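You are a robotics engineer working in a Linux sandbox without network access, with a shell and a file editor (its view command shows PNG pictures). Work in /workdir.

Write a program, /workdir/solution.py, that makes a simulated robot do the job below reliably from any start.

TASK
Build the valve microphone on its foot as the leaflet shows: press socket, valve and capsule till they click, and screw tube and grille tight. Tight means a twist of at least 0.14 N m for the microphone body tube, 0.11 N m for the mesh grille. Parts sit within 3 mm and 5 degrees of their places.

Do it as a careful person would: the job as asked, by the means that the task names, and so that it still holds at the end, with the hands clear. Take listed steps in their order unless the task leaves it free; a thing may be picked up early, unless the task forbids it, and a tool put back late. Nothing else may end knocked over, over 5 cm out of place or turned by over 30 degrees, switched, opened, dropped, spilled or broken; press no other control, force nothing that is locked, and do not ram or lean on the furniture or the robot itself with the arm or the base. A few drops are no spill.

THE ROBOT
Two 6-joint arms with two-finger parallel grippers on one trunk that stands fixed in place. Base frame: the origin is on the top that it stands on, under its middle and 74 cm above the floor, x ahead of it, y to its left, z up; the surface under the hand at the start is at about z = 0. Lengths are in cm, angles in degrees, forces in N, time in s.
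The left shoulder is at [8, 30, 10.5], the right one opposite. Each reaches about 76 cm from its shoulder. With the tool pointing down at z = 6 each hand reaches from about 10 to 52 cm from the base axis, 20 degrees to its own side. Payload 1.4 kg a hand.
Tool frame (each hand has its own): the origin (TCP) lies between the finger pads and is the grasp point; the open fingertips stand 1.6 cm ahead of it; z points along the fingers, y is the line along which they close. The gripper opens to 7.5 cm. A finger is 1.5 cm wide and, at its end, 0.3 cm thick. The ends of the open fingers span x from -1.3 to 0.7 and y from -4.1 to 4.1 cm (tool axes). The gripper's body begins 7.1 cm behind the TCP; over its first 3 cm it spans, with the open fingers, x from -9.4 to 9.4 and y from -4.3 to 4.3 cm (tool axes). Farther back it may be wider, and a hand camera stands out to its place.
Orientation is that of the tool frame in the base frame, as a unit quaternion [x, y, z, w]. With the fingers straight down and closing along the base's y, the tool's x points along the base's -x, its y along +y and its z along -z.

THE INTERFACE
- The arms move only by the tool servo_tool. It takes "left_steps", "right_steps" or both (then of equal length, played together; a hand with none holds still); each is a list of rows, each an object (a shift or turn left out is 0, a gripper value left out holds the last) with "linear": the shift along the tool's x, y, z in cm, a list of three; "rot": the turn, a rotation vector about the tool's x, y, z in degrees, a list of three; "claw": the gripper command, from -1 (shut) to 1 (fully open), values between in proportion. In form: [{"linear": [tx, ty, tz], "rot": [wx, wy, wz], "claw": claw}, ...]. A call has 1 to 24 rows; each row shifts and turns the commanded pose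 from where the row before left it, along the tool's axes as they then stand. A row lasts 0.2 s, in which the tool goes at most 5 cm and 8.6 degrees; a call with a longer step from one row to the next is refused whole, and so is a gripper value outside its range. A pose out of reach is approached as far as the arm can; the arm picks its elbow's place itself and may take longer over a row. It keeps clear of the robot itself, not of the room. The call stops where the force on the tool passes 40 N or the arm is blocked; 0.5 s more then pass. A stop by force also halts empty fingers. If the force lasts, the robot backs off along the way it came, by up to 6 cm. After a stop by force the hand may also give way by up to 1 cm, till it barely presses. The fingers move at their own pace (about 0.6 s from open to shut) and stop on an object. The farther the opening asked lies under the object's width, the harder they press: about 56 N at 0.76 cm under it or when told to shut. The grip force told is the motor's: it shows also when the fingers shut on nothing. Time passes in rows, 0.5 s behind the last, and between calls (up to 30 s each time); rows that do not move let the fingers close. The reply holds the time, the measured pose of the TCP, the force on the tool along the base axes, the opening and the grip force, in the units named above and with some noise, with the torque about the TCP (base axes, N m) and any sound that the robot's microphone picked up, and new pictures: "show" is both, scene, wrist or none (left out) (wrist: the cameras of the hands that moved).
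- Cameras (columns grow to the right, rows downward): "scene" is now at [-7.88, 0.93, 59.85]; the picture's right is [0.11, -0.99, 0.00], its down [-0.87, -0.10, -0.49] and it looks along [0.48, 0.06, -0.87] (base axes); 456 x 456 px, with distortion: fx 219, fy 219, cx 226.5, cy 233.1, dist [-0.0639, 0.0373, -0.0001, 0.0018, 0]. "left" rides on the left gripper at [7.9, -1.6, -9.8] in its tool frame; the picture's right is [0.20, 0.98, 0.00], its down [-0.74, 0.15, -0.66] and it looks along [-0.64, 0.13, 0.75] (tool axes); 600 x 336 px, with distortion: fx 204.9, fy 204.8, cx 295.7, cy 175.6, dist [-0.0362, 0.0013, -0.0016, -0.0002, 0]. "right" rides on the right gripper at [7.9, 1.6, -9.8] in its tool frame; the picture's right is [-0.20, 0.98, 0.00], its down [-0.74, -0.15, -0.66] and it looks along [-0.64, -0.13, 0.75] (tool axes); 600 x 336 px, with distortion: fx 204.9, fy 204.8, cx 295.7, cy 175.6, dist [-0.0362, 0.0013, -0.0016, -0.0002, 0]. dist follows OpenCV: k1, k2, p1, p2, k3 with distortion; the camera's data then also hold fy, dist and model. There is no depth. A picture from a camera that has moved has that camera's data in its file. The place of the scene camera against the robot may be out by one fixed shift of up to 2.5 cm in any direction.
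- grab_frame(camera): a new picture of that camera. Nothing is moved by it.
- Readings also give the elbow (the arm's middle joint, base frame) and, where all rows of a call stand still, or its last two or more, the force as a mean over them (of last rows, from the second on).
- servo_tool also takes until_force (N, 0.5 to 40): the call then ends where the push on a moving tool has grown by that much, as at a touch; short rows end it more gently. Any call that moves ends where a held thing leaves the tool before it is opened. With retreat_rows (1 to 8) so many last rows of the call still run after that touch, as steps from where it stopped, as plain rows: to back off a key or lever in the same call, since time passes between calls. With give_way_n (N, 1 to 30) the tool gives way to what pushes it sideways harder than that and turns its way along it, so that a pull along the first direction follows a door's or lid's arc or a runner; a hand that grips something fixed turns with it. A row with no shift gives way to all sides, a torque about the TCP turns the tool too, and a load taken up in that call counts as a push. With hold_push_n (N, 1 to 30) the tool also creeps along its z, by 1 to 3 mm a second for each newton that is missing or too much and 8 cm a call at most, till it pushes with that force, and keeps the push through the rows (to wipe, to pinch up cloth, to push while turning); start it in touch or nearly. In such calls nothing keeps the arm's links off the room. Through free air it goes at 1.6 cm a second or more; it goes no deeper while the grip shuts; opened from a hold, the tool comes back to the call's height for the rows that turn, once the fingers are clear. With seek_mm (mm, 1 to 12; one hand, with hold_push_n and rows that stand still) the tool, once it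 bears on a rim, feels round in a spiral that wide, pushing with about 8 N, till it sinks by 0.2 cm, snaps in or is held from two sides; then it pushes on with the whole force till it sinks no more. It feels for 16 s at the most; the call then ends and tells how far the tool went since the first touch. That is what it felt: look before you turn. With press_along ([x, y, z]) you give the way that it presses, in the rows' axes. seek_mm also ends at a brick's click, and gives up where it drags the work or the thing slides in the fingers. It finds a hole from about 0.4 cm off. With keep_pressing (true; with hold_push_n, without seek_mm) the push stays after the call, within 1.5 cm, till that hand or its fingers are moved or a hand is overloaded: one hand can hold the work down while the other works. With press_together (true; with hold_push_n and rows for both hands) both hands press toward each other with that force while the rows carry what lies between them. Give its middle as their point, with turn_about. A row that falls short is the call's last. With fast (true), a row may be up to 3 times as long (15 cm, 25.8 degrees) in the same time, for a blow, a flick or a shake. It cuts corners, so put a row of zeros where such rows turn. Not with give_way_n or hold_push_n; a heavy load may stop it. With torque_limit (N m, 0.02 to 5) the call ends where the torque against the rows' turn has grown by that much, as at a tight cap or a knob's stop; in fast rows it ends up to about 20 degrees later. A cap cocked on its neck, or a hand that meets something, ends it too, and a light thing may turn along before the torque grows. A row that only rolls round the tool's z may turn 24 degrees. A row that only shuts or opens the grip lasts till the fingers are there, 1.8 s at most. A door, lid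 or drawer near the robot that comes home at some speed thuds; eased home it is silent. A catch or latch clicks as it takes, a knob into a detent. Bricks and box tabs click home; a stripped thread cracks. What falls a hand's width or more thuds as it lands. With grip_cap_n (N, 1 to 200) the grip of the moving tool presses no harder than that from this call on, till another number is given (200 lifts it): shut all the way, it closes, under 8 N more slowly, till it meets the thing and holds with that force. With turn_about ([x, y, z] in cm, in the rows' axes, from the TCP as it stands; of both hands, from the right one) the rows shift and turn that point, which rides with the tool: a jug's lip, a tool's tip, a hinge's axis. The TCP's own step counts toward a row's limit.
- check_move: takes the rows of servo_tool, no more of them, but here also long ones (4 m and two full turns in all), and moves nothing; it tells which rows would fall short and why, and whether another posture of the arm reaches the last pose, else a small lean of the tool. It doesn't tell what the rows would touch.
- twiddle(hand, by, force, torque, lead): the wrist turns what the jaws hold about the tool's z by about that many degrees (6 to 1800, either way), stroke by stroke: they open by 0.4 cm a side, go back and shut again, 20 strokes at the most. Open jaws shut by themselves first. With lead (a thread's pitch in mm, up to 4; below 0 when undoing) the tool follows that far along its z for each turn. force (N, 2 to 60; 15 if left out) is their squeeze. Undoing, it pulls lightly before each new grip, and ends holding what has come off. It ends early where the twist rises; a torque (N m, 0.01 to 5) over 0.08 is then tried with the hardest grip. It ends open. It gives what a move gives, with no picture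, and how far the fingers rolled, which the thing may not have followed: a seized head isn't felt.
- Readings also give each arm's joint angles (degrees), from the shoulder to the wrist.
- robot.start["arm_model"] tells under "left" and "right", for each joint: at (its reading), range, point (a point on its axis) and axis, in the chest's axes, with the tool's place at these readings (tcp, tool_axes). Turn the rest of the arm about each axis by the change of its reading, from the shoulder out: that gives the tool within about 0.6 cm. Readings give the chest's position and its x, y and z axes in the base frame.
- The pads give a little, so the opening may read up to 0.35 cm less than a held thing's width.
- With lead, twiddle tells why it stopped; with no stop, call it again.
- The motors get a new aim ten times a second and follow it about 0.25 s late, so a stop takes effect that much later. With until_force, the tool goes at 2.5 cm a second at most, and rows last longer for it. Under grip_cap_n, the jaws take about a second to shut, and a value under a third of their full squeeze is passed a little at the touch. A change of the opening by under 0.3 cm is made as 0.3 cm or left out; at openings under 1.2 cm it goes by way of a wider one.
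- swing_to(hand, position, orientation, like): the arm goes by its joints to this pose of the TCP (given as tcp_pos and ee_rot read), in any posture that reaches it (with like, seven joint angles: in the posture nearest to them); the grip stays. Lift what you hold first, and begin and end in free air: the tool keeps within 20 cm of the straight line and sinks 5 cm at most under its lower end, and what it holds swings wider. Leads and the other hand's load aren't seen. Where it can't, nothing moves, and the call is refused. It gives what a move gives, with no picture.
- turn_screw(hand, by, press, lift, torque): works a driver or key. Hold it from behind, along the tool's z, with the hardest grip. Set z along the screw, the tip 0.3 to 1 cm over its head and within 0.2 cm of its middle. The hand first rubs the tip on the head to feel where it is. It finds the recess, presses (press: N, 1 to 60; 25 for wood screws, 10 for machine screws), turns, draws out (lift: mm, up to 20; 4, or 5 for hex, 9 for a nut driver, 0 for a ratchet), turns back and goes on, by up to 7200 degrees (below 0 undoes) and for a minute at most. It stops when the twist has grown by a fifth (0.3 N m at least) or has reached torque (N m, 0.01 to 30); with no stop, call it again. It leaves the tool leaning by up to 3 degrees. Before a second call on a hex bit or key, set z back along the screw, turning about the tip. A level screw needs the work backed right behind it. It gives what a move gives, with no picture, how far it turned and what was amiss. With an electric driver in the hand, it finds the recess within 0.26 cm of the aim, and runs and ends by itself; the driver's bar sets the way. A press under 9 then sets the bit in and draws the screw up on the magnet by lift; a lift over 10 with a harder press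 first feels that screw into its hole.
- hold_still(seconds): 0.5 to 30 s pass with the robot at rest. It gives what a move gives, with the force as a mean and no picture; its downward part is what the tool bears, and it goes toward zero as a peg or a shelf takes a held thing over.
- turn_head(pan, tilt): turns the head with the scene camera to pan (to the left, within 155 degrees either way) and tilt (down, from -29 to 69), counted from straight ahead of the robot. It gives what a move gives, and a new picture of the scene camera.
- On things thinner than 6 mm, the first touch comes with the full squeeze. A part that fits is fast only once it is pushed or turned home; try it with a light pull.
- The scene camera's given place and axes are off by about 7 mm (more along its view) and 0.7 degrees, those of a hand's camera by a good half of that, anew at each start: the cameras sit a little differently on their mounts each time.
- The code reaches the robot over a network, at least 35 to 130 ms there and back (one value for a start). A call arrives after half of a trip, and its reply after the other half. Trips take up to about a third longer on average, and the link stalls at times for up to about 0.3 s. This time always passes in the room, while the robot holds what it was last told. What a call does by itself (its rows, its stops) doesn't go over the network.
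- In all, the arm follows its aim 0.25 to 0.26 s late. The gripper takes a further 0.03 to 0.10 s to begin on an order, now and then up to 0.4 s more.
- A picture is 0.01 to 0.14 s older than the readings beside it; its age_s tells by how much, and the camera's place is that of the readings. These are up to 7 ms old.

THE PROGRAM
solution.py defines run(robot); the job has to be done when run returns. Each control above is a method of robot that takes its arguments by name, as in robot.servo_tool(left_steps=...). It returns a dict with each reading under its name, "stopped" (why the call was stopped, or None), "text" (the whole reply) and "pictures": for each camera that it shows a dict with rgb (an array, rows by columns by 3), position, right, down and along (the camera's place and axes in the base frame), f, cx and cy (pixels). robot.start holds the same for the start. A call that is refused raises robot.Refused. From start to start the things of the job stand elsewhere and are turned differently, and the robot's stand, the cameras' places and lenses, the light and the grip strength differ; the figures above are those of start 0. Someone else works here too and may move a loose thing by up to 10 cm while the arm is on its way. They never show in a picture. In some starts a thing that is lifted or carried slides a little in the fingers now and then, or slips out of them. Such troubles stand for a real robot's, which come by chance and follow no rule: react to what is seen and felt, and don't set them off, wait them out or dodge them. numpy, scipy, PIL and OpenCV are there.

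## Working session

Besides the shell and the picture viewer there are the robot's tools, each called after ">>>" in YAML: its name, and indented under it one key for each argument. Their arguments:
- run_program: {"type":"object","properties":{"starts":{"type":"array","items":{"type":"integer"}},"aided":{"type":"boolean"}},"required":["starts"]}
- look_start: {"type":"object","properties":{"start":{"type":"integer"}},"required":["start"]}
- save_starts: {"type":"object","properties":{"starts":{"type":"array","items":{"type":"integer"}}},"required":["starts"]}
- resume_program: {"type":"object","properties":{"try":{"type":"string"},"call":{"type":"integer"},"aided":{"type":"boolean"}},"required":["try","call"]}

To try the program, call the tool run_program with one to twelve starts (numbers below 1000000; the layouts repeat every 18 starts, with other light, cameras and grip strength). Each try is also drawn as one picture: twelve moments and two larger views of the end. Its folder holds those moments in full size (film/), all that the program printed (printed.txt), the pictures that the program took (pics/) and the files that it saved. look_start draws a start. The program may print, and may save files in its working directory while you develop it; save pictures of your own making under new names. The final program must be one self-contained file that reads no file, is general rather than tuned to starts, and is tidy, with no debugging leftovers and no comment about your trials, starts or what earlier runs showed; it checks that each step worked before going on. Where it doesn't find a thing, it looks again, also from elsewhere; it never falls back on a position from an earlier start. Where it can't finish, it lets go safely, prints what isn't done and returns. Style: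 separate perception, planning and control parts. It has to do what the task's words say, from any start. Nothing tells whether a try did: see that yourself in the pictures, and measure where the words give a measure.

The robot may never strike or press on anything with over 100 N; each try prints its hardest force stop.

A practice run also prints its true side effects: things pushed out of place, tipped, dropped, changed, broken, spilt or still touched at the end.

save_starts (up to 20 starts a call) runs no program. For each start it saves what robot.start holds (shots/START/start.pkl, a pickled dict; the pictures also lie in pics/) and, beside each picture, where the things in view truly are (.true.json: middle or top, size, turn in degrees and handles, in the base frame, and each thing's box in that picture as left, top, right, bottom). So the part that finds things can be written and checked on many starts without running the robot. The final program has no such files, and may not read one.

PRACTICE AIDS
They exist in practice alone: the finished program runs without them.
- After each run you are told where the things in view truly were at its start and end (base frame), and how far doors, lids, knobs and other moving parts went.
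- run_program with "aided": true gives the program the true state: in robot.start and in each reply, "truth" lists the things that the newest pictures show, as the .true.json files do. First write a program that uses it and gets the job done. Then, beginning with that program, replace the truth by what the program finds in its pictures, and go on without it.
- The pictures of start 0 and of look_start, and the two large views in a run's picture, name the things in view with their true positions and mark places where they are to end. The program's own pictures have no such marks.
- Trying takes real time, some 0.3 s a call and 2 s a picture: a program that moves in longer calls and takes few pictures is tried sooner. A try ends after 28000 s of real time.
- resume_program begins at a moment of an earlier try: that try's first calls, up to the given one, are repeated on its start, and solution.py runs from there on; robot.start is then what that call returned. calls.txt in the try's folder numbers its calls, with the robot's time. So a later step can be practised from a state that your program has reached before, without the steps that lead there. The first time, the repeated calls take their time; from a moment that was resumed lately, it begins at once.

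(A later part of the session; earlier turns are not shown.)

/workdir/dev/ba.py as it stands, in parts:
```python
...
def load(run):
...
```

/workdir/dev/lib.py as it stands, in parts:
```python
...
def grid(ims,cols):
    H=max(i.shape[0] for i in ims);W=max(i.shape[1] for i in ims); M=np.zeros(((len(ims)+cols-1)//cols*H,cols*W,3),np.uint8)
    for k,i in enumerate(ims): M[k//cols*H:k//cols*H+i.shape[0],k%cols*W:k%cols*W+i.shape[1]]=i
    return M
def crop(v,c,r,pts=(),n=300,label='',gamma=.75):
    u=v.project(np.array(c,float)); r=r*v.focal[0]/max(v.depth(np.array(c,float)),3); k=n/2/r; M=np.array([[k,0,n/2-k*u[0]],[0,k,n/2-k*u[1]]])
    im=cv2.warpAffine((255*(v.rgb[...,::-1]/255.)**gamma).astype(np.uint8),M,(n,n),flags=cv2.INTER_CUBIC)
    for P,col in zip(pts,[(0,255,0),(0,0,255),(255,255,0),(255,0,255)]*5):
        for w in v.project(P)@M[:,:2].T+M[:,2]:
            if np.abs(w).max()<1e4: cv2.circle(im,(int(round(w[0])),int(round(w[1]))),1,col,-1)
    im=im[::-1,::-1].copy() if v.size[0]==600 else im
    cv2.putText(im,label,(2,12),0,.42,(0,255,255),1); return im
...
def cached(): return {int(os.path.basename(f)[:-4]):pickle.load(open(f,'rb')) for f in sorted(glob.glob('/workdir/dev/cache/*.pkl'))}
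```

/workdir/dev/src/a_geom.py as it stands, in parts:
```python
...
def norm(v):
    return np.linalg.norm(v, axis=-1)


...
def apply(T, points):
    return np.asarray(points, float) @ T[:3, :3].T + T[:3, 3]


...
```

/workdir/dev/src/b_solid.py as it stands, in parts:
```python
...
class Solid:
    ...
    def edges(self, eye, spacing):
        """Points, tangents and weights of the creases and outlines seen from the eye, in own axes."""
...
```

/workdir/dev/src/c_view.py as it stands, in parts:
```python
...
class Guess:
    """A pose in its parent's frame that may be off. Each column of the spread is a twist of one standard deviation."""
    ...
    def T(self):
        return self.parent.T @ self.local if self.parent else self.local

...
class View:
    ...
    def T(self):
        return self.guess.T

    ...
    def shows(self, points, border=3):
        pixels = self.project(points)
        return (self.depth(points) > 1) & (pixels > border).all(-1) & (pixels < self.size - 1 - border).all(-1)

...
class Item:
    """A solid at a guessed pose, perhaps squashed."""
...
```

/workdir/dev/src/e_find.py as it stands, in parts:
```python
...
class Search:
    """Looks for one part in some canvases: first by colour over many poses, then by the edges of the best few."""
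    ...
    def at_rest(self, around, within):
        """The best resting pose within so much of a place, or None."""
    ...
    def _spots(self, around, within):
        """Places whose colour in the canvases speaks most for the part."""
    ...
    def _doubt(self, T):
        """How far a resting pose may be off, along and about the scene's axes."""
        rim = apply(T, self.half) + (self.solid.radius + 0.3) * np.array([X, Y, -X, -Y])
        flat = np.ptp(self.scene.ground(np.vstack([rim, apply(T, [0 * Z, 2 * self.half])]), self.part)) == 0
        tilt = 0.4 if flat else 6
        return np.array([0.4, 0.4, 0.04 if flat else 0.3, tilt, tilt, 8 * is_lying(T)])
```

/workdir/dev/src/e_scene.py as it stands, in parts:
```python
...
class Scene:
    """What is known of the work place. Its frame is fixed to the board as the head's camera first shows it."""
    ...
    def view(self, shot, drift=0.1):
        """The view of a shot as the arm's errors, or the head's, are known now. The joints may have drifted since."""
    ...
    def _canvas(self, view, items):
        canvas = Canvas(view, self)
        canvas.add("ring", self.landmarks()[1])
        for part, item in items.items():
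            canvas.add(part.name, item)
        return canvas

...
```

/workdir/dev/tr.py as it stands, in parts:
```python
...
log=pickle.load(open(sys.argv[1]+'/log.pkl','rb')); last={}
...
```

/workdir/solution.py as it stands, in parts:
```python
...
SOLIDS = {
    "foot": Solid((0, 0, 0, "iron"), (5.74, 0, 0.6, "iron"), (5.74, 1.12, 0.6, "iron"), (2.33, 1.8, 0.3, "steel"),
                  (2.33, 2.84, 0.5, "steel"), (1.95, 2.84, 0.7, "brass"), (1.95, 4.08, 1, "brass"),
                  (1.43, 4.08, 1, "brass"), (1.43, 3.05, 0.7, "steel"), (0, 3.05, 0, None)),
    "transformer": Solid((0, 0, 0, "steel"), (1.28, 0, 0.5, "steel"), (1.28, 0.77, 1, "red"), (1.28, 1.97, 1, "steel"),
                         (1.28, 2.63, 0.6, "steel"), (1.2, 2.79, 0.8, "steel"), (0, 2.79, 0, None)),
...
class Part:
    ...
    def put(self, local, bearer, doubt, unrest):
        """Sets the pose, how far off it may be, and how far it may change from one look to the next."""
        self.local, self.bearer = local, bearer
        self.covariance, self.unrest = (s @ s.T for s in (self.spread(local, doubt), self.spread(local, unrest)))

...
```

```bash
cd /workdir/dev; cat build.sh zdev.py seed.py x_1.py lib.py c4.py
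```

```text
#!/bin/bash
# build.sh [extra dev files]
cd /workdir; python - "$@" <<'P'
import sys,glob
parts=[open(f).read().strip('\n') for f in sorted(glob.glob('dev/src/*.py'))+sys.argv[1:]]
open('solution.py','w').write('\n\n\n'.join(parts)+'\n'); compile(open('solution.py').read(),'s','exec')
P
import pickle, time, traceback
class Logged:
    def __init__(s,robot): s.r=robot; s.start=robot.start; s.Refused=robot.Refused; s.log=[('start',{},robot.start)]
    def __getattr__(s,n):
        def f(**k):
            o=getattr(s.r,n)(**k); s.log.append((n,k,o)); return o
        return f
def run(robot):
    np.set_printoptions(precision=2,suppress=True,linewidth=200)
    r=Logged(robot)
    try: dev_main(r)
    except Exception as e:
        open('trace.txt','w').write(traceback.format_exc()); print('EXC',repr(e),[(f.name,f.lineno) for f in traceback.extract_tb(e.__traceback__)[-3:]])
    finally: pickle.dump(r.log,open('log.pkl','wb'))
import io, json, os
class _P(pickle.Pickler):
    def persistent_id(s,o):
        if isinstance(o,Logged): return ('robot',)
        if isinstance(o,type) and globals().get(o.__name__) is o: return ('g',o.__name__)
        if isinstance(o,Solid):
            for k,v in SOLIDS.items():
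                if v is o: return ('solid',k)
        if isinstance(o,Convex):
            for k,v in globals().items():
                if v is o: return ('g',k)
def checkpoint(r,tag,state):
    n=len(r.log)-1+getattr(r,'__dict__').get('base',0)
    _P(open(f'ck_{n}.pkl','wb')).dump(state); open('ck.txt','a').write(f'{tag} {n}\n')
def restore(r,path):
    class U(pickle.Unpickler):
        def persistent_load(s,p): return r if p[0]=='robot' else SOLIDS[p[1]] if p[0]=='solid' else globals()[p[1]]
    r.base=int(path.split('ck_')[1][:-4]); return U(open(path,'rb')).load()
def extra_text(reply):
    return ' / '.join(l for l in reply['text'].split('\n') if not l.startswith(('left','right','time','chest','head')))
def draw(j,name,centre=None,r=7,n=400):
    view,items,sup=j.scene.last; u=view.project(centre); rr=r*view.focal[0]/max(view.depth(centre),3); k=n/2/rr; M=np.array([[k,0,n/2-k*u[0]],[0,k,n/2-k*u[1]]])
    im=cv2.warpAffine((255*(view.rgb[...,::-1]/255.)**.75).astype(np.uint8),M,(n,n),flags=cv2.INTER_CUBIC)
    for p,it in items.items():
        s=search_edges(view,it,view.blockers+list(items.values()),1)
        if s:
            for w in s.pixels@M[:,:2].T+M[:,2]:
                if np.abs(w).max()<1e4: im[int(round(w[1])) if 0<=round(w[1])<n else 0,int(round(w[0])) if 0<=round(w[0])<n else 0]=(0,255,0)
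    im=im[::-1,::-1].copy() if view.size[0]==600 else im
    cv2.putText(im,name,(2,12),0,.45,(0,255,255),1); os.makedirs('d',exist_ok=True); cv2.imwrite(f'd/{len(os.listdir("d")):03d}.png',im)
TRUE_NAMES={'microphone foot':'foot','output transformer':'transformer','valve socket':'socket','glass valve':'valve','microphone body tube':'tube','microphone capsule':'capsule','mesh grille':'grille','foam pop shield':'foam'}
def true_board(truth):
    b=[t for t in truth if 'board' in t['name']][0]
    return pose(np.array(b['centre'])*[1,1,0],rot([0,0,b['yaw']+90]))
def seed_from_truth(sc,shots,truth,tb,verbose=False,only=None):
    """poses of parts from the true middles, bearings by edge search"""
    M=sc.board@inv(tb); views=[]
    for s in shots:
        v=sc.view(s,0.05); adjust([(v,l,v.blockers) for l in sc.landmarks()],(4,2))
        v.guess=Guess(v.T); views.append(v)
    for t in sorted([t for t in truth if t['name'] in TRUE_NAMES],key=lambda t:-max(t['size'])):
        p=sc.parts[TRUE_NAMES[t['name']]]; c=apply(M,t['centre']); tilt=t.get('tilt',0); L=p.solid.length
        if only and p.name not in only: continue
        if p.name=='valve': L=5.2-0.6
        others=[Item(q.solid,Guess(q.T)) for q in sc.standing() if q is not p]
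        vs=[v for v in views if v.shows(c,10)]; best=[]
        for b in (range(0,360,15 if tilt>60 else 45) if tilt>3 else [0]):
            a=np.sin(np.radians(tilt))*heading(b)+np.cos(np.radians(tilt))*Z; T=along(c-a*L/2,a)
            sig=[.3,.3,.05,0,0,0] if tilt<=3 else [.3,.3,.05,1,1,8] if tilt>85 and p.name in('tube','valve') else [.3,.3,.2,6,6,6]
            it=Item(p.solid,Guess(T,p.spread(T,sig)))
            su=adjust([(v,it,v.blockers+others) for v in vs],(4,2))[it]; best.append((su[0],b,it,sig))
        best.sort(key=lambda e:-e[0]); su,b,it,sig=best[0]
        su=adjust([(v,it,v.blockers+others) for v in vs],(4,2,2))[it]
        p.put(it.guess.T,None,np.array(sig)/3,np.array(sig)/5)
        if verbose: print(f'{p.name:12s} tilt {tilt:5.1f} suit {su[0]:.2f} n {su[1]:4.0f} 2nd',[(round(float(e[0]),2),e[1]) for e in best[:4]],'off',p.middle-c,'axis',p.T[:3,2],'bear %.0f'%bearing(p.T[:3,2]))
    return views
class DJob(Job):
    def look(self,hand,*needed):
        try: Job.look(self,hand,*needed)
        finally:
            v,items,sup=self.scene.last; p=needed[0]
            draw(self,p.name+' '+('%.2f'%sup[items[p]][0] if p in items else 'missing'),p.middle,max(5,p.solid.length*.8))
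def start_job(r):
    j=DJob(r); shots=j.survey(); tr={x['name']:x for l in r.log[::-1] for x in l[2].get('truth',[])}
    j.tb=true_board(tr.values()); seed_from_truth(j.scene,shots,list(tr.values()),j.tb); j.scene.fixtures.remove(UNSEEN_PARTS); return j
def true_of(j,name):
    for l in j.body.robot.log[::-1]:
        for t in l[2].get('truth',[]):
            if TRUE_NAMES.get(t['name'])==name: return t
def fetch(j,name):
    sc=j.scene; p=sc.parts[name]; f=FITS[name]; foot=sc.parts['foot']
    a=(sc,p,foot.T@pose(Z*f.seat),f.above+1.2-f.seat,j.hands); pl=plan_transfer(*a)
    if pl is None or pl.score<-2.5:
        rl=plan_relay(*a); j.take(p,rl); j.lay_down(p,rl); j.look(rl.hand,p); pl=plan_transfer(*a)
    j.take(p,pl); h=pl.hand; print(name,h.name,'width',h.width,'held',p.local[:3,3],p.local[:3,2],'planned',pl.grasp[:3,3],pl.grasp[:3,2])
    j.go(h,pl.arrival,j.room(h))
    j.look(h,p,foot); j.hover(h,p,foot.T,f.above+0.8,0.15)
    return h,p
def aim_at(j,h,p,mouth,offset=(0,0),gap=0.3):
    foot=j.scene.parts['foot']
    for k in range(5):
        j.look(h,p,foot); goal=apply(foot.T,[*offset,mouth]); m=h.miss(p.T[:3,3],goal); n=len(j.body.robot.log)
        print('  aim: miss',m,'h %.2f'%(p.T[2,3]-goal[2]),'tilt',tilt(p),'true',np.array(true_of(j,p.name)['centre'])-true_of(j,'foot')['centre'],'est',p.middle-foot.middle,end=' ')
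        if norm(m)<0.05 and gap/2<p.T[2,3]-goal[2]<2*gap: print(); break
        if p.T[2,3]-goal[2]>3*gap or norm(m)>.4 or tilt(p)>1.5: j.hover(h,p,foot.T,mouth+gap*1.3,0.15)
        h.aim(p.local,goal,gap,0.035); print('calls',len(j.body.robot.log)-n,'->',h.miss(p.T[:3,3],goal))
    h.drop_by(p.T[:3,3],p.T[2,3]-goal[2]+0.3,False); print('  dropped',height(j,p))
def height(j,p): return (inv(j.scene.parts['foot'].T)@p.T)[:3,3]
def tilt(p): return round(angle_between(p.T[:3,2],Z),1)
def press(j,h,p,forces,down=True):
    foot=j.scene.parts['foot']; f=FITS[p.name]; f0=h.force
    on=lambda z: aligned(h.T,p.local,apply(foot.T,Z*z),Z)
    if down:
        z=height(j,p)[2]
        while z>f.seat and height(j,p)[2]-z<0.35:
            z-=0.25; h.follow(h.arm.inverse(on(z),h.posture)[0],free=False); print('  down %.2f'%z,height(j,p),extra_text(j.body.reply))
    for F in forces:
        h.lean(on(height(j,p)[2]),-Z*F,p.T[:3,3]); t=extra_text(j.body.reply)
        print('  F',F,height(j,p),tilt(p),(h.force-f0).round(1),t)
        if 'snap' in t: break
    h.relax()
def mount(j,h,p):
    foot=j.scene.parts['foot']; j.look(h,p,foot); T=inv(foot.T)@p.T; j.let_go(h,p); p.put(T,foot,[.1,.1,.3,2,2,0],np.zeros(6)); j.back_off(h); j.look(h,p,foot)
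    t=true_of(j,p.name); print(p.name,'rel',p.local[:3,3],tilt(p),t['centre'],t['tilt'],t['foot_top_z'],'foot',true_of(j,'foot')['centre'],true_of(j,'foot')['yaw'])
def strokes(j,p,n,grip,step=10,lead=0.0,push=0.0,stop=None):
    sc=j.scene; foot=sc.parts['foot']; pl=plan_stroke(sc,p,j.hands); h=pl.hand
    print('stroke',h.name,pl.turn,pl.grasp[:3,2],pl.score)
    j.park(h.other); h.set_opening(opening_for(p)); T=p.T@inv(pl.grasp)
    q,sp=h.arm.inverse(shifted(T,3.5*unit(-T[:3,2]-0*Z)),pl.approach); j.go(h,q[0] if sp[0]>0 else pl.approach,Room(sc,h,h.width,leave_out=[] if sp[0]>0 else [p]))
    for k in range(n):
        j.look(h,p,foot); h.glide(p.T@inv(pl.grasp),0.1); j.look(h,p,foot); h.glide(p.T@inv(pl.grasp),0.08); h.shut(grip); T=h.T; out=[]
        t=true_of(j,p.name); print(' start z',p.local[:3,3],t['centre'],t['yaw'],t['tilt'],'foot',true_of(j,'foot')['centre'][:2],true_of(j,'foot')['yaw'],'w',h.width,h.body.reply[h.name+'_finger_force'])
        for a in range(step,pl.turn+1,step):
            tg=[shifted(turned_about(T,foot.T[:3,3],-Z*b),-Z*(push+lead*b/360)) for b in np.linspace(a-step,a,5)[1:]]
            h.follow(h.arm.inverse(tg,h.posture)[0],free=False); t=extra_text(j.body.reply)
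            out.append('%.1f|%.2f|%.2f%s'%(difference(h.T,tg[-1])[5],h.torque[2],h.T[2,3]-T[2,3],' '+t if t else ''))
            if stop and difference(h.T,tg[-1])[5]>stop: break
        print('  ',' '.join(out))
        h.relax(); h.set_opening(opening_for(p)); p.covariance=p.covariance+np.diag([.05,.05,.2,.5,.5,0])**2
        h.follow(h.arm.inverse([turned_about(h.T,foot.T[:3,3],Z*b) for b in np.linspace(0,a,int(a/6)+2)[1:]],h.posture)[0])
    j.look(h,p,foot); t=true_of(j,p.name); print(' end z',p.local[:3,3],t['centre'],t['yaw'],t['tilt'],'foot',true_of(j,'foot')['centre'][:2],true_of(j,'foot')['yaw'])
    return h
import pickle,glob,sys,json,time,os
D='/workdir/dev/src/'
for f in sorted(glob.glob(D+'*.py')):
    if os.path.basename(f)<os.environ.get('UPTO','z'): exec(compile(open(f).read(),f,'exec'))
np.set_printoptions(precision=2,suppress=True,linewidth=200)
def grid(ims,cols):
    H=max(i.shape[0] for i in ims);W=max(i.shape[1] for i in ims); M=np.zeros(((len(ims)+cols-1)//cols*H,cols*W,3),np.uint8)
    for k,i in enumerate(ims): M[k//cols*H:k//cols*H+i.shape[0],k%cols*W:k%cols*W+i.shape[1]]=i
    return M
def crop(v,c,r,pts=(),n=300,label='',gamma=.75):
    u=v.project(np.array(c,float)); r=r*v.focal[0]/max(v.depth(np.array(c,float)),3); k=n/2/r; M=np.array([[k,0,n/2-k*u[0]],[0,k,n/2-k*u[1]]])
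    im=cv2.warpAffine((255*(v.rgb[...,::-1]/255.)**gamma).astype(np.uint8),M,(n,n),flags=cv2.INTER_CUBIC)
    for P,col in zip(pts,[(0,255,0),(0,0,255),(255,255,0),(255,0,255)]*5):
        for w in v.project(P)@M[:,:2].T+M[:,2]:
            if np.abs(w).max()<1e4: cv2.circle(im,(int(round(w[0])),int(round(w[1]))),1,col,-1)
    im=im[::-1,::-1].copy() if v.size[0]==600 else im
    cv2.putText(im,label,(2,12),0,.42,(0,255,255),1); return im
def cam_pose(p): return pose(p['position'],nearest_rotation(np.column_stack([p['right'],p['down'],p['along']])))
def read_pose(o,h): return pose(o[h+'_tcp_pos'],Rotation.from_quat(o[h+'_ee_rot']).as_matrix())
NAMES={'microphone foot':'foot','output transformer':'transformer','valve socket':'socket','glass valve':'valve','microphone body tube':'tube','microphone capsule':'capsule','mesh grille':'grille','foam pop shield':'foam'}
exec(open('/workdir/dev/seed.py').read())
class Stub:
    Refused=Exception
    def __init__(s,start): s.start=start
def load_survey(d):
    log=pickle.load(open(d+'/log.pkl','rb')); j=Job(Stub(log[0][2])); H={h.name:h for h in j.hands}; shots=[]
    for n,p,st in pickle.load(open(d+'/shots.pkl','rb')):
        s=Shot(n,p,j.hands); s.stances={H[k]:v for k,v in st.items()}; shots.append(s)
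    j.scene.find_board([s for s in shots if s.hand is None][0]); j.scene.calibrate(shots)
    return j,shots,log
def cached(): return {int(os.path.basename(f)[:-4]):pickle.load(open(f,'rb')) for f in sorted(glob.glob('/workdir/dev/cache/*.pkl'))}
from lib import *
C=cached(); sel=[int(a) for a in sys.argv[1].split(',')] if ',' in sys.argv[1] else sorted(C)[int(sys.argv[1])::2]
for n in sel:
    c=C[n]; sc=Scene([]); sc.board,sc.origin=c['board'],c['origin']; t0=time.time()
    cv=[sc._canvas(v,{}) for v in c['views']]
    t1=time.time(); out=[]
    for name in LARGEST_FIRST:
        p=sc.parts[name]; f=Search(sc,p,cv).at_rest(sc.board[:3,3],60)
        if not f or not f.sure: out.append(name+' NONE'+(' %.1f c%.2f e%.2f'%f[:3] if f else '')); continue
        p.put(f.local,None,f.doubt)
        for k in cv: k.add(name,Item(p.solid,Guess(p.T)))
        T=c['poses'][name]; e=norm(p.middle-apply(T,Z*p.solid.length/2)); a=angle_between(T[:3,2],p.T[:3,2])
        out.append('%s%s %.2f %.2f'%(name[:2],' !!%.1f,%d'%(e,a) if e>.3 or a>6 else '',f.colour,f.edges))
    print(n,'%.0fs'%(time.time()-t0),'|'.join(out).replace('0.','.'),flush=True)
```

View /workdir/start0/pics/000_scene.png

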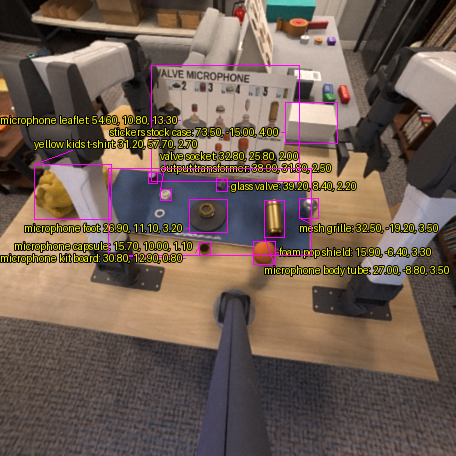

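```bash
cd /workdir/dev; ls ../runs | tr '\n' ' '; cat dm.py tr.py fake.py c5.py x_survey.py; python - <<'P'
import pickle
l=pickle.load(open('/workdir/runs/024_start20/log.pkl','rb'))
for t in l[-1][2]['truth']: print(t)
P
```

```text
002_start1 003_start0 004_start0 005_start0 005_start8 006_start0 007_start0 007_start10 007_start9 008_start0 008_start1 008_start10 008_start11 008_start2 008_start3 008_start4 008_start5 008_start6 008_start7 008_start8 008_start9 009_start0 010_start1 010_start11 010_start15 010_start16 010_start17 010_start2 010_start3 010_start4 010_start5 010_start9 011_start9 012_start9 013_start9 014_start5 015_start5 016_start5 017_start5 018_start5 019_start5 020_start5 021_start5 022_start5 023_start5 024_start20 024_start24 024_start25 024_start26 024_start28 024_start30 024_start31 024_start32 024_start33 024_start34 import sys,glob,cv2,numpy as np
fs=sorted(glob.glob(sys.argv[1]+'/d/*.png')); print(len(fs))
sel=eval(sys.argv[2]) if len(sys.argv)>2 else range(len(fs)); n=int(sys.argv[3]) if len(sys.argv)>3 else 300; cols=1200//n
ims=[]
for k in sel:
    i=cv2.resize(cv2.imread(fs[k]),(n,n),interpolation=cv2.INTER_AREA); cv2.putText(i,str(k%len(fs)),(n-28,12),0,.45,(0,255,255),1); ims.append(i)
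M=np.zeros(((len(ims)+cols-1)//cols*n,min(cols,len(ims))*n,3),np.uint8)
for k,i in enumerate(ims): M[k//cols*n:k//cols*n+n,k%cols*n:k%cols*n+n]=i
cv2.imwrite('/tmp/a.png',M)
import pickle,sys
log=pickle.load(open(sys.argv[1]+'/log.pkl','rb')); last={}
for i,(n,k,o) in enumerate(log):
    for t in o.get('truth',[]):
        if any(a in t['name'] for a in sys.argv[2:]):
            v=(t['centre'],t.get('tilt'))
            if last.get(t['name'])!=v: print(i,o.get('time'),t['name'],v,t.get('yaw')); last[t['name']]=v
    x=' / '.join(l for l in o['text'].split('\n') if not l.startswith(('left','right','time','chest','head'))) if i else ''
    if x: print(i,o.get('time'),x)
"""kinematic stand-in for the robot, for dry runs"""
import sys;sys.path.insert(0,'/workdir/dev')
from lib import *
class Fake:
    class Refused(Exception): pass
    def __init__(s,n):
        s.start=pickle.load(open(f'/workdir/shots/{n}/start.pkl','rb')); s.o=dict(s.start); s.a={h:Arm(s.start['arm_model'][h],np.array(s.start['chest position'])) for h in('left','right')}; s.n=0
    def servo_tool(s,**k):
        s.n+=1
        for h in s.a:
            T=read_pose(s.o,h); q=np.array(s.o[h+'_joint angles']); a=s.a[h]
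            for r in k.get(h+'_steps',[]):
                assert norm(r.get('linear',[0]))<5 and norm(r.get('rot',[0]))<8.6,r
                T=T@pose(r.get('linear',[0,0,0]),rot(r.get('rot',[0,0,0]))); q[a.real]=a.inverse(T,q[a.real])[0][0]; s.o['time']+=.1
                if 'claw' in r: s.o[h+'_width']=(r['claw']+1)*3.75
            s.o[h+'_tcp_pos']=T[:3,3]; s.o[h+'_ee_rot']=Rotation.from_matrix(T[:3,:3]).as_quat(); s.o[h+'_joint angles']=q
        return dict(s.o)
    def grab_frame(s,camera): print(camera,[s.o[h+'_tcp_pos'] for h in s.a],s.o.get(camera+'_joint angles')); return dict(s.o)
if __name__=='__main__':
    t=time.time(); r=Fake(int(sys.argv[1])); j=Job(r); j.scene.calibrate=lambda s:0; j.survey(); print(time.time()-t,r.n,r.o['time'],j.scene.board[:3,3],j.scene.head_error)
from lib import *
C=cached(); ims=[]
for arg in sys.argv[1:]:
    n,name=arg.split(':'); c=C[int(n)]; sc=Scene([]); sc.board,sc.origin=c['board'],c['origin']; cv=[Canvas(v,sc) for v in c['views']]
    order=('foot','tube','foam','grille','socket','capsule','transformer','valve')
    for k in cv: k.add(Item(RING,Guess(sc.board@pose(RING_PLACE))))
    for o in order[:order.index(name)]:
        sc.parts[o].put(c['poses'][o],None,np.zeros(6),np.zeros(6))
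        for k in cv: k.add(Item(SOLIDS[o],Guess(c['poses'][o])))
    p=sc.parts[name]; S=Search(sc,p,cv); F=S.run(sc.board[:3,3],50); T=c['poses'][name]; m=apply(T,S.half); print(arg,m,T[:3,2],'spot',norm((S._spots(sc.board[:3,3],50)-m)[:,:2]).min())
    for f in [S.fit(T,S.doubt(T))]+F[:3]: print('   %.1f c%.1f e%.2f'%f[:3],apply(f.T,S.half)-m,f.T[:3,2])
    for k in sorted([k for k in cv if k.view.shows(m,0)],key=lambda k:norm(k.view.eye-m))[:6]:
        w=k.weigh(p.solid,T[None],.3)[:,0]; v=k.view
        ims.append(crop(v,m,max(4,p.solid.length*.8),[Item(p.solid,Guess(F[0].T)).edges(v)[0][::2]],n=190,label='%s %.0f %.1f %.1f %.1f'%(v.name[0],norm(v.eye-m),*w)))
    ims+=[ims[0]*0]*(-len(ims)%6)
cv2.imwrite('/tmp/a.png',grid(ims,6))
def dev_main(r):
    j=Job(r); shots=j.survey()
    pickle.dump([(s.hand.name if s.hand else 'scene',s.picture,{h.name:v for h,v in s.stances.items()}) for s in shots],open('shots.pkl','wb'))
{'name': 'microphone foot', 'centre': [25.7, 13.8, 3.2], 'size': [11.6, 11.6, 4.1], 'yaw': 171.0, 'tilt': 0, 'foot_top_z': [1.1, 5.2]}
{'name': 'output transformer', 'centre': [33.3, 25.9, 2.5], 'size': [2.6, 2.6, 2.8], 'yaw': -27.0, 'tilt': 0, 'foot_top_z': [1.1, 3.9]}
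{'name': 'foam pop shield', 'centre': [12.4, -9.2, 3.3], 'size': [5.8, 5.8, 5.5], 'yaw': 70.0, 'tilt': 12, 'foot_top_z': [-0.1, 6.7]}
{'name': 'valve socket', 'centre': [38.0, 3.5, 2.0], 'size': [3.5, 3.5, 1.8], 'yaw': -179.0, 'tilt': 0, 'foot_top_z': [1.1, 2.9]}
{'name': 'glass valve', 'centre': [27.0, 31.8, 2.2], 'size': [2.1, 2.1, 5.2], 'yaw': 90.0, 'tilt': 90, 'foot_top_z': [1.1, 3.2]}
{'name': 'microphone body tube', 'centre': [36.4, 12.7, 3.5], 'size': [4.7, 4.7, 10.3], 'yaw': 152.0, 'tilt': 90, 'foot_top_z': [1.1, 5.8]}
{'name': 'microphone capsule', 'centre': [20.1, -5.0, 2.2], 'size': [3.3, 3.3, 2.2], 'yaw': 87.0, 'tilt': 0, 'foot_top_z': [1.1, 3.3]}
{'name': 'mesh grille', 'centre': [27.4, -19.0, 3.5], 'size': [4.7, 4.7, 4.7], 'yaw': -163.0, 'tilt': 0, 'foot_top_z': [1.1, 5.8]}
{'name': 'yellow kids t-shirt', 'centre': [31.2, 57.7, 2.7], 'corners': [[20.3, 58.0, 0.3], [38.0, 47.0, 4.4], [44.6, 55.6, 0.6], [27.8, 70.2, 0.5]], 'top_z': 8.7, 'own_corners': [[24.3, 59.2, 0.1], [37.8, 68.7, 0.7], [38.8, 55.0, 0.2], [31.0, 56.4, 0.1]], 'lies_open': 0.2, 'neck': [37.4, 54.9, 0.6]}
{'name': 'microphone kit board', 'centre': [29.0, 11.9, 0.8], 'size': [66.0, 25.0, 1.6], 'yaw': -94.0, 'tilt': 0, 'foot_top_z': [0.0, 1.6]}
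{'name': 'microphone leaflet', 'centre': [54.4, 15.6, 13.3], 'size': [42.0, 19.3, 26.5], 'yaw': -89.0, 'tilt': 0, 'foot_top_z': [0.0, 26.5]}
```

```bash
cd /workdir; cat dev/x_2.py dev/x_3.py | cut -c1-260; for r in 018 020; do echo == $r; grep -A1 -E "start z|stroke" runs/${r}_start5/printed.txt | cut -c1-230 | tail -26; done
```

```text
def dev_main(r):
    j=restore(r,'/workdir/runs/022_start5/ck_805.pkl'); foot=j.scene.parts['foot']; p=j.scene.parts['foam']
    h=p and j.hands[1]; top=apply(p.T,Z*5.5); T=h.T
    over=lambda z: pose(top+Z*z-T[:3,2]*1.5,T[:3,:3])
    h.glide(over(1.2),0.3); h.shut(30); print(h.T[:3,3]-top)
    for z in (0.6,0.2,-0.2,-0.5): h.glide(over(z),0.1,1,False); print(z,h.T[:3,3]+h.T[:3,2]*1.5-top,true_of(j,'foam')['centre'],h.force)
    for F in (3,6,10):
        h.lean(h.T,-Z*F,top); print(F,h.T[:3,3]+h.T[:3,2]*1.5-top,true_of(j,'foam')['centre'],h.force,extra_text(j.body.reply))
    h.relax(); h.glide(over(1.5),.3); j.look(h,p,foot); print(true_of(j,'foam'))
def dev_main(r):
    b=Body(r); h=b.left; rng=np.random.default_rng(0); L=[]
    h.travel([h.posture,np.array([-10,5,95,70,90,0.])]); c0=h.command.copy()
    def go(c,tag,n=1):
        h.send(np.linspace(h.command,c,n+1)[1:]); L.append((tag,h.command.copy(),h.q.copy(),b.reply['time'],h.force,h.torque))
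    for k in range(5): go(c0,'rest')
    for s in [1]*30+[-1]*45: go(h.command+0.08*s,'stair')
    for k in range(5): go(h.command,'rest')
    for k in range(40): go(c0+rng.choice([-1,1],6)*rng.uniform(0.4,1.4,6),'jump')
    for k in range(24): go(c0+(-1)**k*rng.uniform(1.5,2.5,6),'slow',8)
    for k in range(30):
        c=c0+rng.uniform(-1,1,6); n=[6,10,16][k%3]; amp=np.array([.5,1,1,.9,1,1])*1.3
        go(c,"pre",2); h.send([c+amp*(-1)**i*(1-i/n) for i in range(n+1)]); L.append(('dither%d'%n,h.command.copy(),h.q.copy(),b.reply['time'],h.force,h.torque))
    pickle.dump(L,open('fric.pkl','wb'))
== 018
 start z [ 0.01 -0.01  3.72] [31.6, 10.2, 10.0] 159.0 0 foot [31.6, 10.2] -14.0 w 4.64 29.8
   0.8|0.06|0.00 1.1|0.10|0.01 0.8|0.10|0.01 0.9|0.09|0.01 0.7|0.07|0.00 0.7|0.10|0.00 0.6|0.09|-0.00 0.8|0.06|-0.00 0.5|0.10|0.00 0.3|0.09|-0.01 0.4|0.06|-0.00 0.5|0.09|-0.01
 start z [ 0.02 -0.01  3.65] [31.6, 10.2, 9.9] 41.0 0 foot [31.6, 10.2] -14.0 w 4.64 29.4
   1.1|0.08|0.04 0.7|0.06|0.04 0.5|0.07|0.03 0.9|0.05|0.03 0.5|0.06|0.02 0.7|0.08|0.02 0.5|0.03|0.02 0.8|0.07|0.01 0.7|0.06|-0.02 0.7|0.04|0.01 0.7|0.07|0.01 0.7|0.06|-0.03
 start z [ 0.03 -0.01  3.58] [31.6, 10.2, 9.9] -78.0 0 foot [31.6, 10.2] -14.0 w 4.64 29.1
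   0.8|0.07|0.03 0.5|0.08|0.04 0.5|0.08|0.04 0.5|0.08|0.01 0.5|0.07|0.00 0.4|0.05|0.01 0.4|0.11|-0.00 0.3|0.09|-0.01 0.2|0.09|-0.00 0.3|0.10|-0.01 0.5|0.07|-0.00 0.7|0.06|0.00
 start z [0.03 0.   3.5 ] [31.6, 10.2, 9.8] 163.0 0 foot [31.6, 10.2] -14.0 w 4.58 29.5
   0.9|0.05|0.04 0.9|0.12|0.05 0.9|0.10|0.04 0.5|0.08|0.03 0.2|0.07|0.01 0.5|0.06|0.02 0.5|0.07|0.04 0.6|0.05|0.03 0.6|0.06|-0.02 0.4|0.09|0.01 0.5|0.07|0.02 0.4|0.09|0.00
 start z [ 0.04 -0.01  3.43] [31.6, 10.2, 9.7] 43.0 0 foot [31.6, 10.2] -14.0 w 4.64 29.6
   1.1|0.09|0.04 0.4|0.09|0.04 0.4|0.09|0.04 0.7|0.05|0.04 0.5|0.07|0.04 0.4|0.05|0.03 0.6|0.07|0.05 0.4|0.06|0.04 0.2|0.09|-0.00 0.2|0.03|0.01 0.4|0.10|0.02 0.5|0.09|0.00
 start z [ 0.03 -0.    3.37] [31.6, 10.2, 9.7] -76.0 0 foot [31.6, 10.2] -15.0 w 4.64 29.7
   0.7|0.05|0.02 0.5|0.07|0.02 0.2|0.07|0.02 0.1|0.10|0.02 0.6|0.05|0.02 0.3|0.08|0.02 0.3|0.08|0.01 0.4|0.09|0.01 0.3|0.07|0.02 0.2|0.09|0.02 0.3|0.11|-0.00 0.2|0.10|-0.01
 start z [ 0.03 -0.    3.29] [31.6, 10.2, 9.6] 164.0 0 foot [31.6, 10.2] -15.0 w 4.58 30.5
   0.4|0.09|0.01 0.3|0.07|0.00 0.2|0.10|-0.02 0.6|0.14|-0.02 0.5|0.09|-0.02 0.5|0.08|-0.02 0.5|0.03|-0.01 0.5|0.05|-0.03 0.5|0.07|-0.02 0.6|0.09|-0.03 0.4|0.05|-0.01 0.7|0.04|-0.01
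 start z [ 0.02 -0.    3.21] [31.6, 10.2, 9.5] 44.0 0 foot [31.6, 10.2] -15.0 w 4.64 28.9
   0.7|0.08|0.03 0.5|0.09|0.05 0.5|0.05|0.03 0.5|0.05|0.02 0.8|0.10|0.02 0.4|0.11|0.02 0.5|0.11|0.01 0.4|0.04|0.01 0.4|0.08|0.02 0.7|0.11|0.02 0.6|0.04|0.01 0.9|0.14|-0.01
 start z [ 0.03 -0.01  3.16] [31.6, 10.2, 9.5] -73.0 0 foot [31.6, 10.2] -15.0 w 4.64 29.9
   1.2|0.22|0.01 1.7|0.30|0.01 1.9|0.32|0.02 3.8|0.61|0.03
 start z [ 0.02 -0.01  3.14] [31.6, 10.2, 9.5] -97.0 0 foot [31.6, 10.2] -16.0 w 4.64 29.2
   1.4|0.16|-0.02 4.2|0.61|-0.04
 start z [ 0.03 -0.01  3.13] [31.6, 10.2, 9.5] -98.0 0 foot [31.6, 10.2] -17.0 w 4.64 29.5
   1.9|0.27|-0.00 4.6|0.68|-0.01
 start z [ 0.02 -0.01  3.14] [31.6, 10.1, 9.5] -99.0 0 foot [31.6, 10.1] -18.0 w 4.64 29.3
   2.6|0.36|0.02 4.2|0.66|0.02
 start z [ 0.02 -0.    3.15] [31.6, 10.2, 9.5] -99.0 0 foot [31.6, 10.2] -19.0 w 4.64 30.0
   2.2|0.32|0.01 4.0|0.64|0.02
== 020
 start z [-0.01  0.05 13.13] [31.6, 10.2, 16.6] -110.0 0 foot [31.6, 10.2] -19.0 w 4.54 19.5
   0.3|0.09|-0.02 0.5|0.10|-0.00 0.2|0.05|-0.01 0.3|0.09|-0.01 0.3|0.09|-0.02 0.4|0.05|-0.03 0.4|0.06|-0.05 0.1|0.09|-0.07 0.2|0.09|-0.07 0.4|0.07|-0.07 0.4|0.09|-0.08 0.3|0.08|-0.09
 start z [-0.02  0.05 13.09] [31.6, 10.2, 16.5] 132.0 0 foot [31.6, 10.1] -19.0 w 4.58 15.5
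   0.1|0.09|0.01 0.3|0.06|0.00 0.1|0.07|-0.00 0.5|0.08|-0.04 0.1|0.06|-0.05 0.3|0.07|-0.06 0.1|0.07|-0.08 0.1|0.09|-0.09 0.2|0.09|-0.09 0.2|0.09|-0.09 0.2|0.07|-0.09 0.2|0.08|-0.10
 start z [-0.03  0.05 13.04] [31.6, 10.2, 16.5] 12.0 0 foot [31.6, 10.2] -19.0 w 4.54 20.1
   0.5|0.07|0.03 0.4|0.09|-0.00 0.1|0.11|-0.01 0.5|0.04|-0.01 0.3|0.11|-0.02 0.3|0.05|-0.01 0.5|0.07|-0.02 0.4|0.07|-0.04 0.3|0.08|-0.06 0.5|0.07|-0.06 0.4|0.05|-0.05 0.4|0.04|-0.06
 start z [-0.02  0.06 12.96] [31.6, 10.1, 16.4] -109.0 0 foot [31.6, 10.2] -19.0 w 4.54 19.0
   0.4|0.06|0.00 0.4|0.10|-0.01 0.1|0.09|-0.02 0.2|0.07|-0.04 -0.1|0.04|-0.04 0.2|0.08|-0.05 0.2|0.10|-0.06 0.2|0.10|-0.07 0.4|0.09|-0.07 0.3|0.08|-0.07 0.3|0.07|-0.08 0.4|0.09|-0.08
 start z [-0.02  0.07 12.9 ] [31.6, 10.2, 16.3] 133.0 0 foot [31.6, 10.1] -19.0 w 4.58 16.4
   0.1|0.11|0.01 0.3|0.09|0.00 0.4|0.03|-0.00 0.3|0.09|0.00 0.4|0.09|-0.01 0.5|0.08|-0.02 0.3|0.06|-0.03 0.7|0.08|-0.03 0.3|0.12|-0.05 0.2|0.06|-0.04 0.4|0.05|-0.06 0.6|0.11|-0.07
 start z [-0.03  0.06 12.81] [31.6, 10.2, 16.3] 13.0 0 foot [31.6, 10.1] -19.0 w 4.54 19.2
   0.3|0.11|-0.00 0.4|0.05|-0.03 0.6|0.06|-0.03 0.5|0.10|-0.02 0.7|0.05|-0.01 0.8|0.07|-0.05 0.4|0.08|-0.06 0.5|0.07|-0.06 0.4|0.04|-0.06 0.8|0.13|-0.06 1.0|0.18|-0.06 1.2|0.27|-0.09
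 start z [-0.02  0.07 12.73] [31.6, 10.1, 16.2] -105.0 0 foot [31.6, 10.1] -19.0 w 4.51 18.8
   2.7|0.51|0.01
 start z [-0.03  0.06 12.73] [31.6, 10.2, 16.2] -111.0 0 foot [31.6, 10.1] -19.0 w 4.54 19.9
   2.9|0.49|-0.00
 start z [-0.03  0.05 12.74] [31.6, 10.2, 16.2] -111.0 0 foot [31.6, 10.2] -19.0 w 4.54 16.4
   2.7|0.45|-0.01
 start z [-0.03  0.06 12.75] [31.6, 10.2, 16.2] -111.0 0 foot [31.6, 10.2] -19.0 w 4.54 19.7
   2.8|0.51|-0.03
 start z [-0.03  0.06 12.75] [31.6, 10.1, 16.2] -111.0 0 foot [31.6, 10.2] -19.0 w 4.54 19.8
   2.8|0.45|0.03
 start z [-0.03  0.06 12.74] [31.6, 10.2, 16.2] -111.0 0 foot [31.6, 10.2] -20.0 w 4.54 16.5
   2.3|0.42|-0.02 2.5|0.44|0.01 1.6|0.33|0.03 2.8|0.50|0.03
 start z [-0.03  0.07 12.74] [31.6, 10.1, 16.2] -112.0 0 foot [31.6, 10.2] -20.0 w 4.54 18.4
   2.3|0.47|0.01 2.2|0.39|0.02 1.6|0.34|0.06 2.0|0.35|0.04 1.1|0.26|0.03 2.7|0.51|-0.03
```

```bash
cd /workdir/dev; export OMP_NUM_THREADS=1; cat > c5.py <<'P'
from lib import *
C=cached(); ims=[]
for arg in sys.argv[1:]:
    n,name=arg.split(':'); c=C[int(n)]; sc=Scene([]); sc.board,sc.origin=c['board'],c['origin']; cv=[sc._canvas(v,{}) for v in c['views']]
    for o in LARGEST_FIRST[:LARGEST_FIRST.index(name)]:
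        sc.parts[o].put(c['poses'][o],None,np.zeros(6))
        for k in cv: k.add(o,Item(SOLIDS[o],Guess(c['poses'][o])))
    p=sc.parts[name]; S=Search(sc,p,cv); F=[]; fit=S.fit
    S.fit=lambda *a:(F.append(fit(*a)),F[-1])[1]
    S.at_rest(sc.board[:3,3],60); F.sort(key=lambda f:-f.score); T=c['poses'][name]; m=apply(T,S.half); print(arg,m,T[:3,2],'spot',norm((S._spots(sc.board[:3,3],60)-m)[:,:2]).min())
    for f in [fit(T,S._doubt(T))]+F[:4]: print('   %.1f c%.2f e%.2f'%f[:3],apply(f.local,S.half)-m,f.local[:3,2])
    for k in sorted([k for k in cv if k.view.shows(m,0)],key=lambda k:norm(k.view.eye-m))[:6]:
        v=k.view
        ims.append(crop(v,m,max(4,p.solid.length*.8),[Item(p.solid,Guess(F[0].local)).edges(v)[0][::2]],n=190,label='%s %.0f'%(v.name[0],norm(v.eye-m))))
    ims+=[ims[0]*0]*(-len(ims)%6)
cv2.imwrite('/tmp/a.png',grid(ims,6))
P
python c5.py 3:socket 9:valve 3:valve 32:valve
```

```text
3:socket [28.12 32.17  2.  ] [0. 0. 1.] spot 18.608145136370293
   11.7 c0.95 e0.59 [ 0.  0. -0.] [-0. -0.  1.]
   5.9 c0.79 e0.22 [ 18.88 -18.56   0.11] [-0.1  -0.07  0.99]
   5.9 c0.90 e0.22 [ 18.85 -19.29   0.04] [-0.98  0.06 -0.16]
   5.9 c0.78 e0.22 [ 18.82 -18.51   0.13] [-0.06 -0.07  1.  ]
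   5.1 c0.82 e0.21 [ 18.78 -20.42  -0.05] [ 0.99  0.15 -0.03]
9:valve [24.78 22.68  3.79] [0. 0. 1.] spot 0.3831542835174668
   5.1 c0.65 e0.47 [ 0.   -0.01 -0.05] [-0. -0.  1.]
   2.5 c0.84 e0.14 [ 19.58 -26.44  -2.78] [-0.01 -1.   -0.  ]
   2.4 c0.86 e0.13 [ 19.59 -27.1   -2.79] [-0.03 -1.    0.  ]
   2.2 c0.86 e0.12 [ 19.59 -27.43  -2.78] [-0.01 -1.   -0.  ]
   1.6 c0.53 e0.19 [ 18.06 -29.21  -1.94] [-0.18 -0.97  0.16]
3:valve [39.05 13.74  2.15] [-0.73  0.68  0.01] spot 0.20550651415401894
   7.0 c0.82 e0.38 [ 0.03 -0.02 -0.03] [-0.72  0.69  0.01]
   7.3 c0.77 e0.38 [ 0.02 -0.02 -0.07] [ 0.72 -0.69 -0.  ]
   7.2 c0.84 e0.38 [ 0.07 -0.07 -0.07] [-0.72  0.69  0.  ]
   7.1 c0.78 e0.37 [ 0.02 -0.01 -0.04] [ 0.72 -0.69 -0.  ]
   6.8 c0.80 e0.35 [ 0.22 -0.21 -0.08] [ 0.73 -0.69 -0.  ]
32:valve [ 28.28 -13.32   2.19] [ 1.    0.06 -0.  ] spot 0.31084363217722655
   4.6 c0.88 e0.34 [-0.3  -0.03  0.  ] [ 1.    0.05 -0.  ]
   4.5 c0.87 e0.34 [ 0.1   0.01 -0.08] [-1.   -0.05  0.  ]
   4.5 c0.86 e0.34 [ 0.08  0.02 -0.08] [-1.   -0.05  0.  ]
   4.4 c0.86 e0.34 [-0.3  -0.03 -0.08] [ 1.    0.04 -0.  ]
   4.4 c0.86 e0.33 [ 0.1   0.02 -0.09] [-1.   -0.06  0.  ]
```

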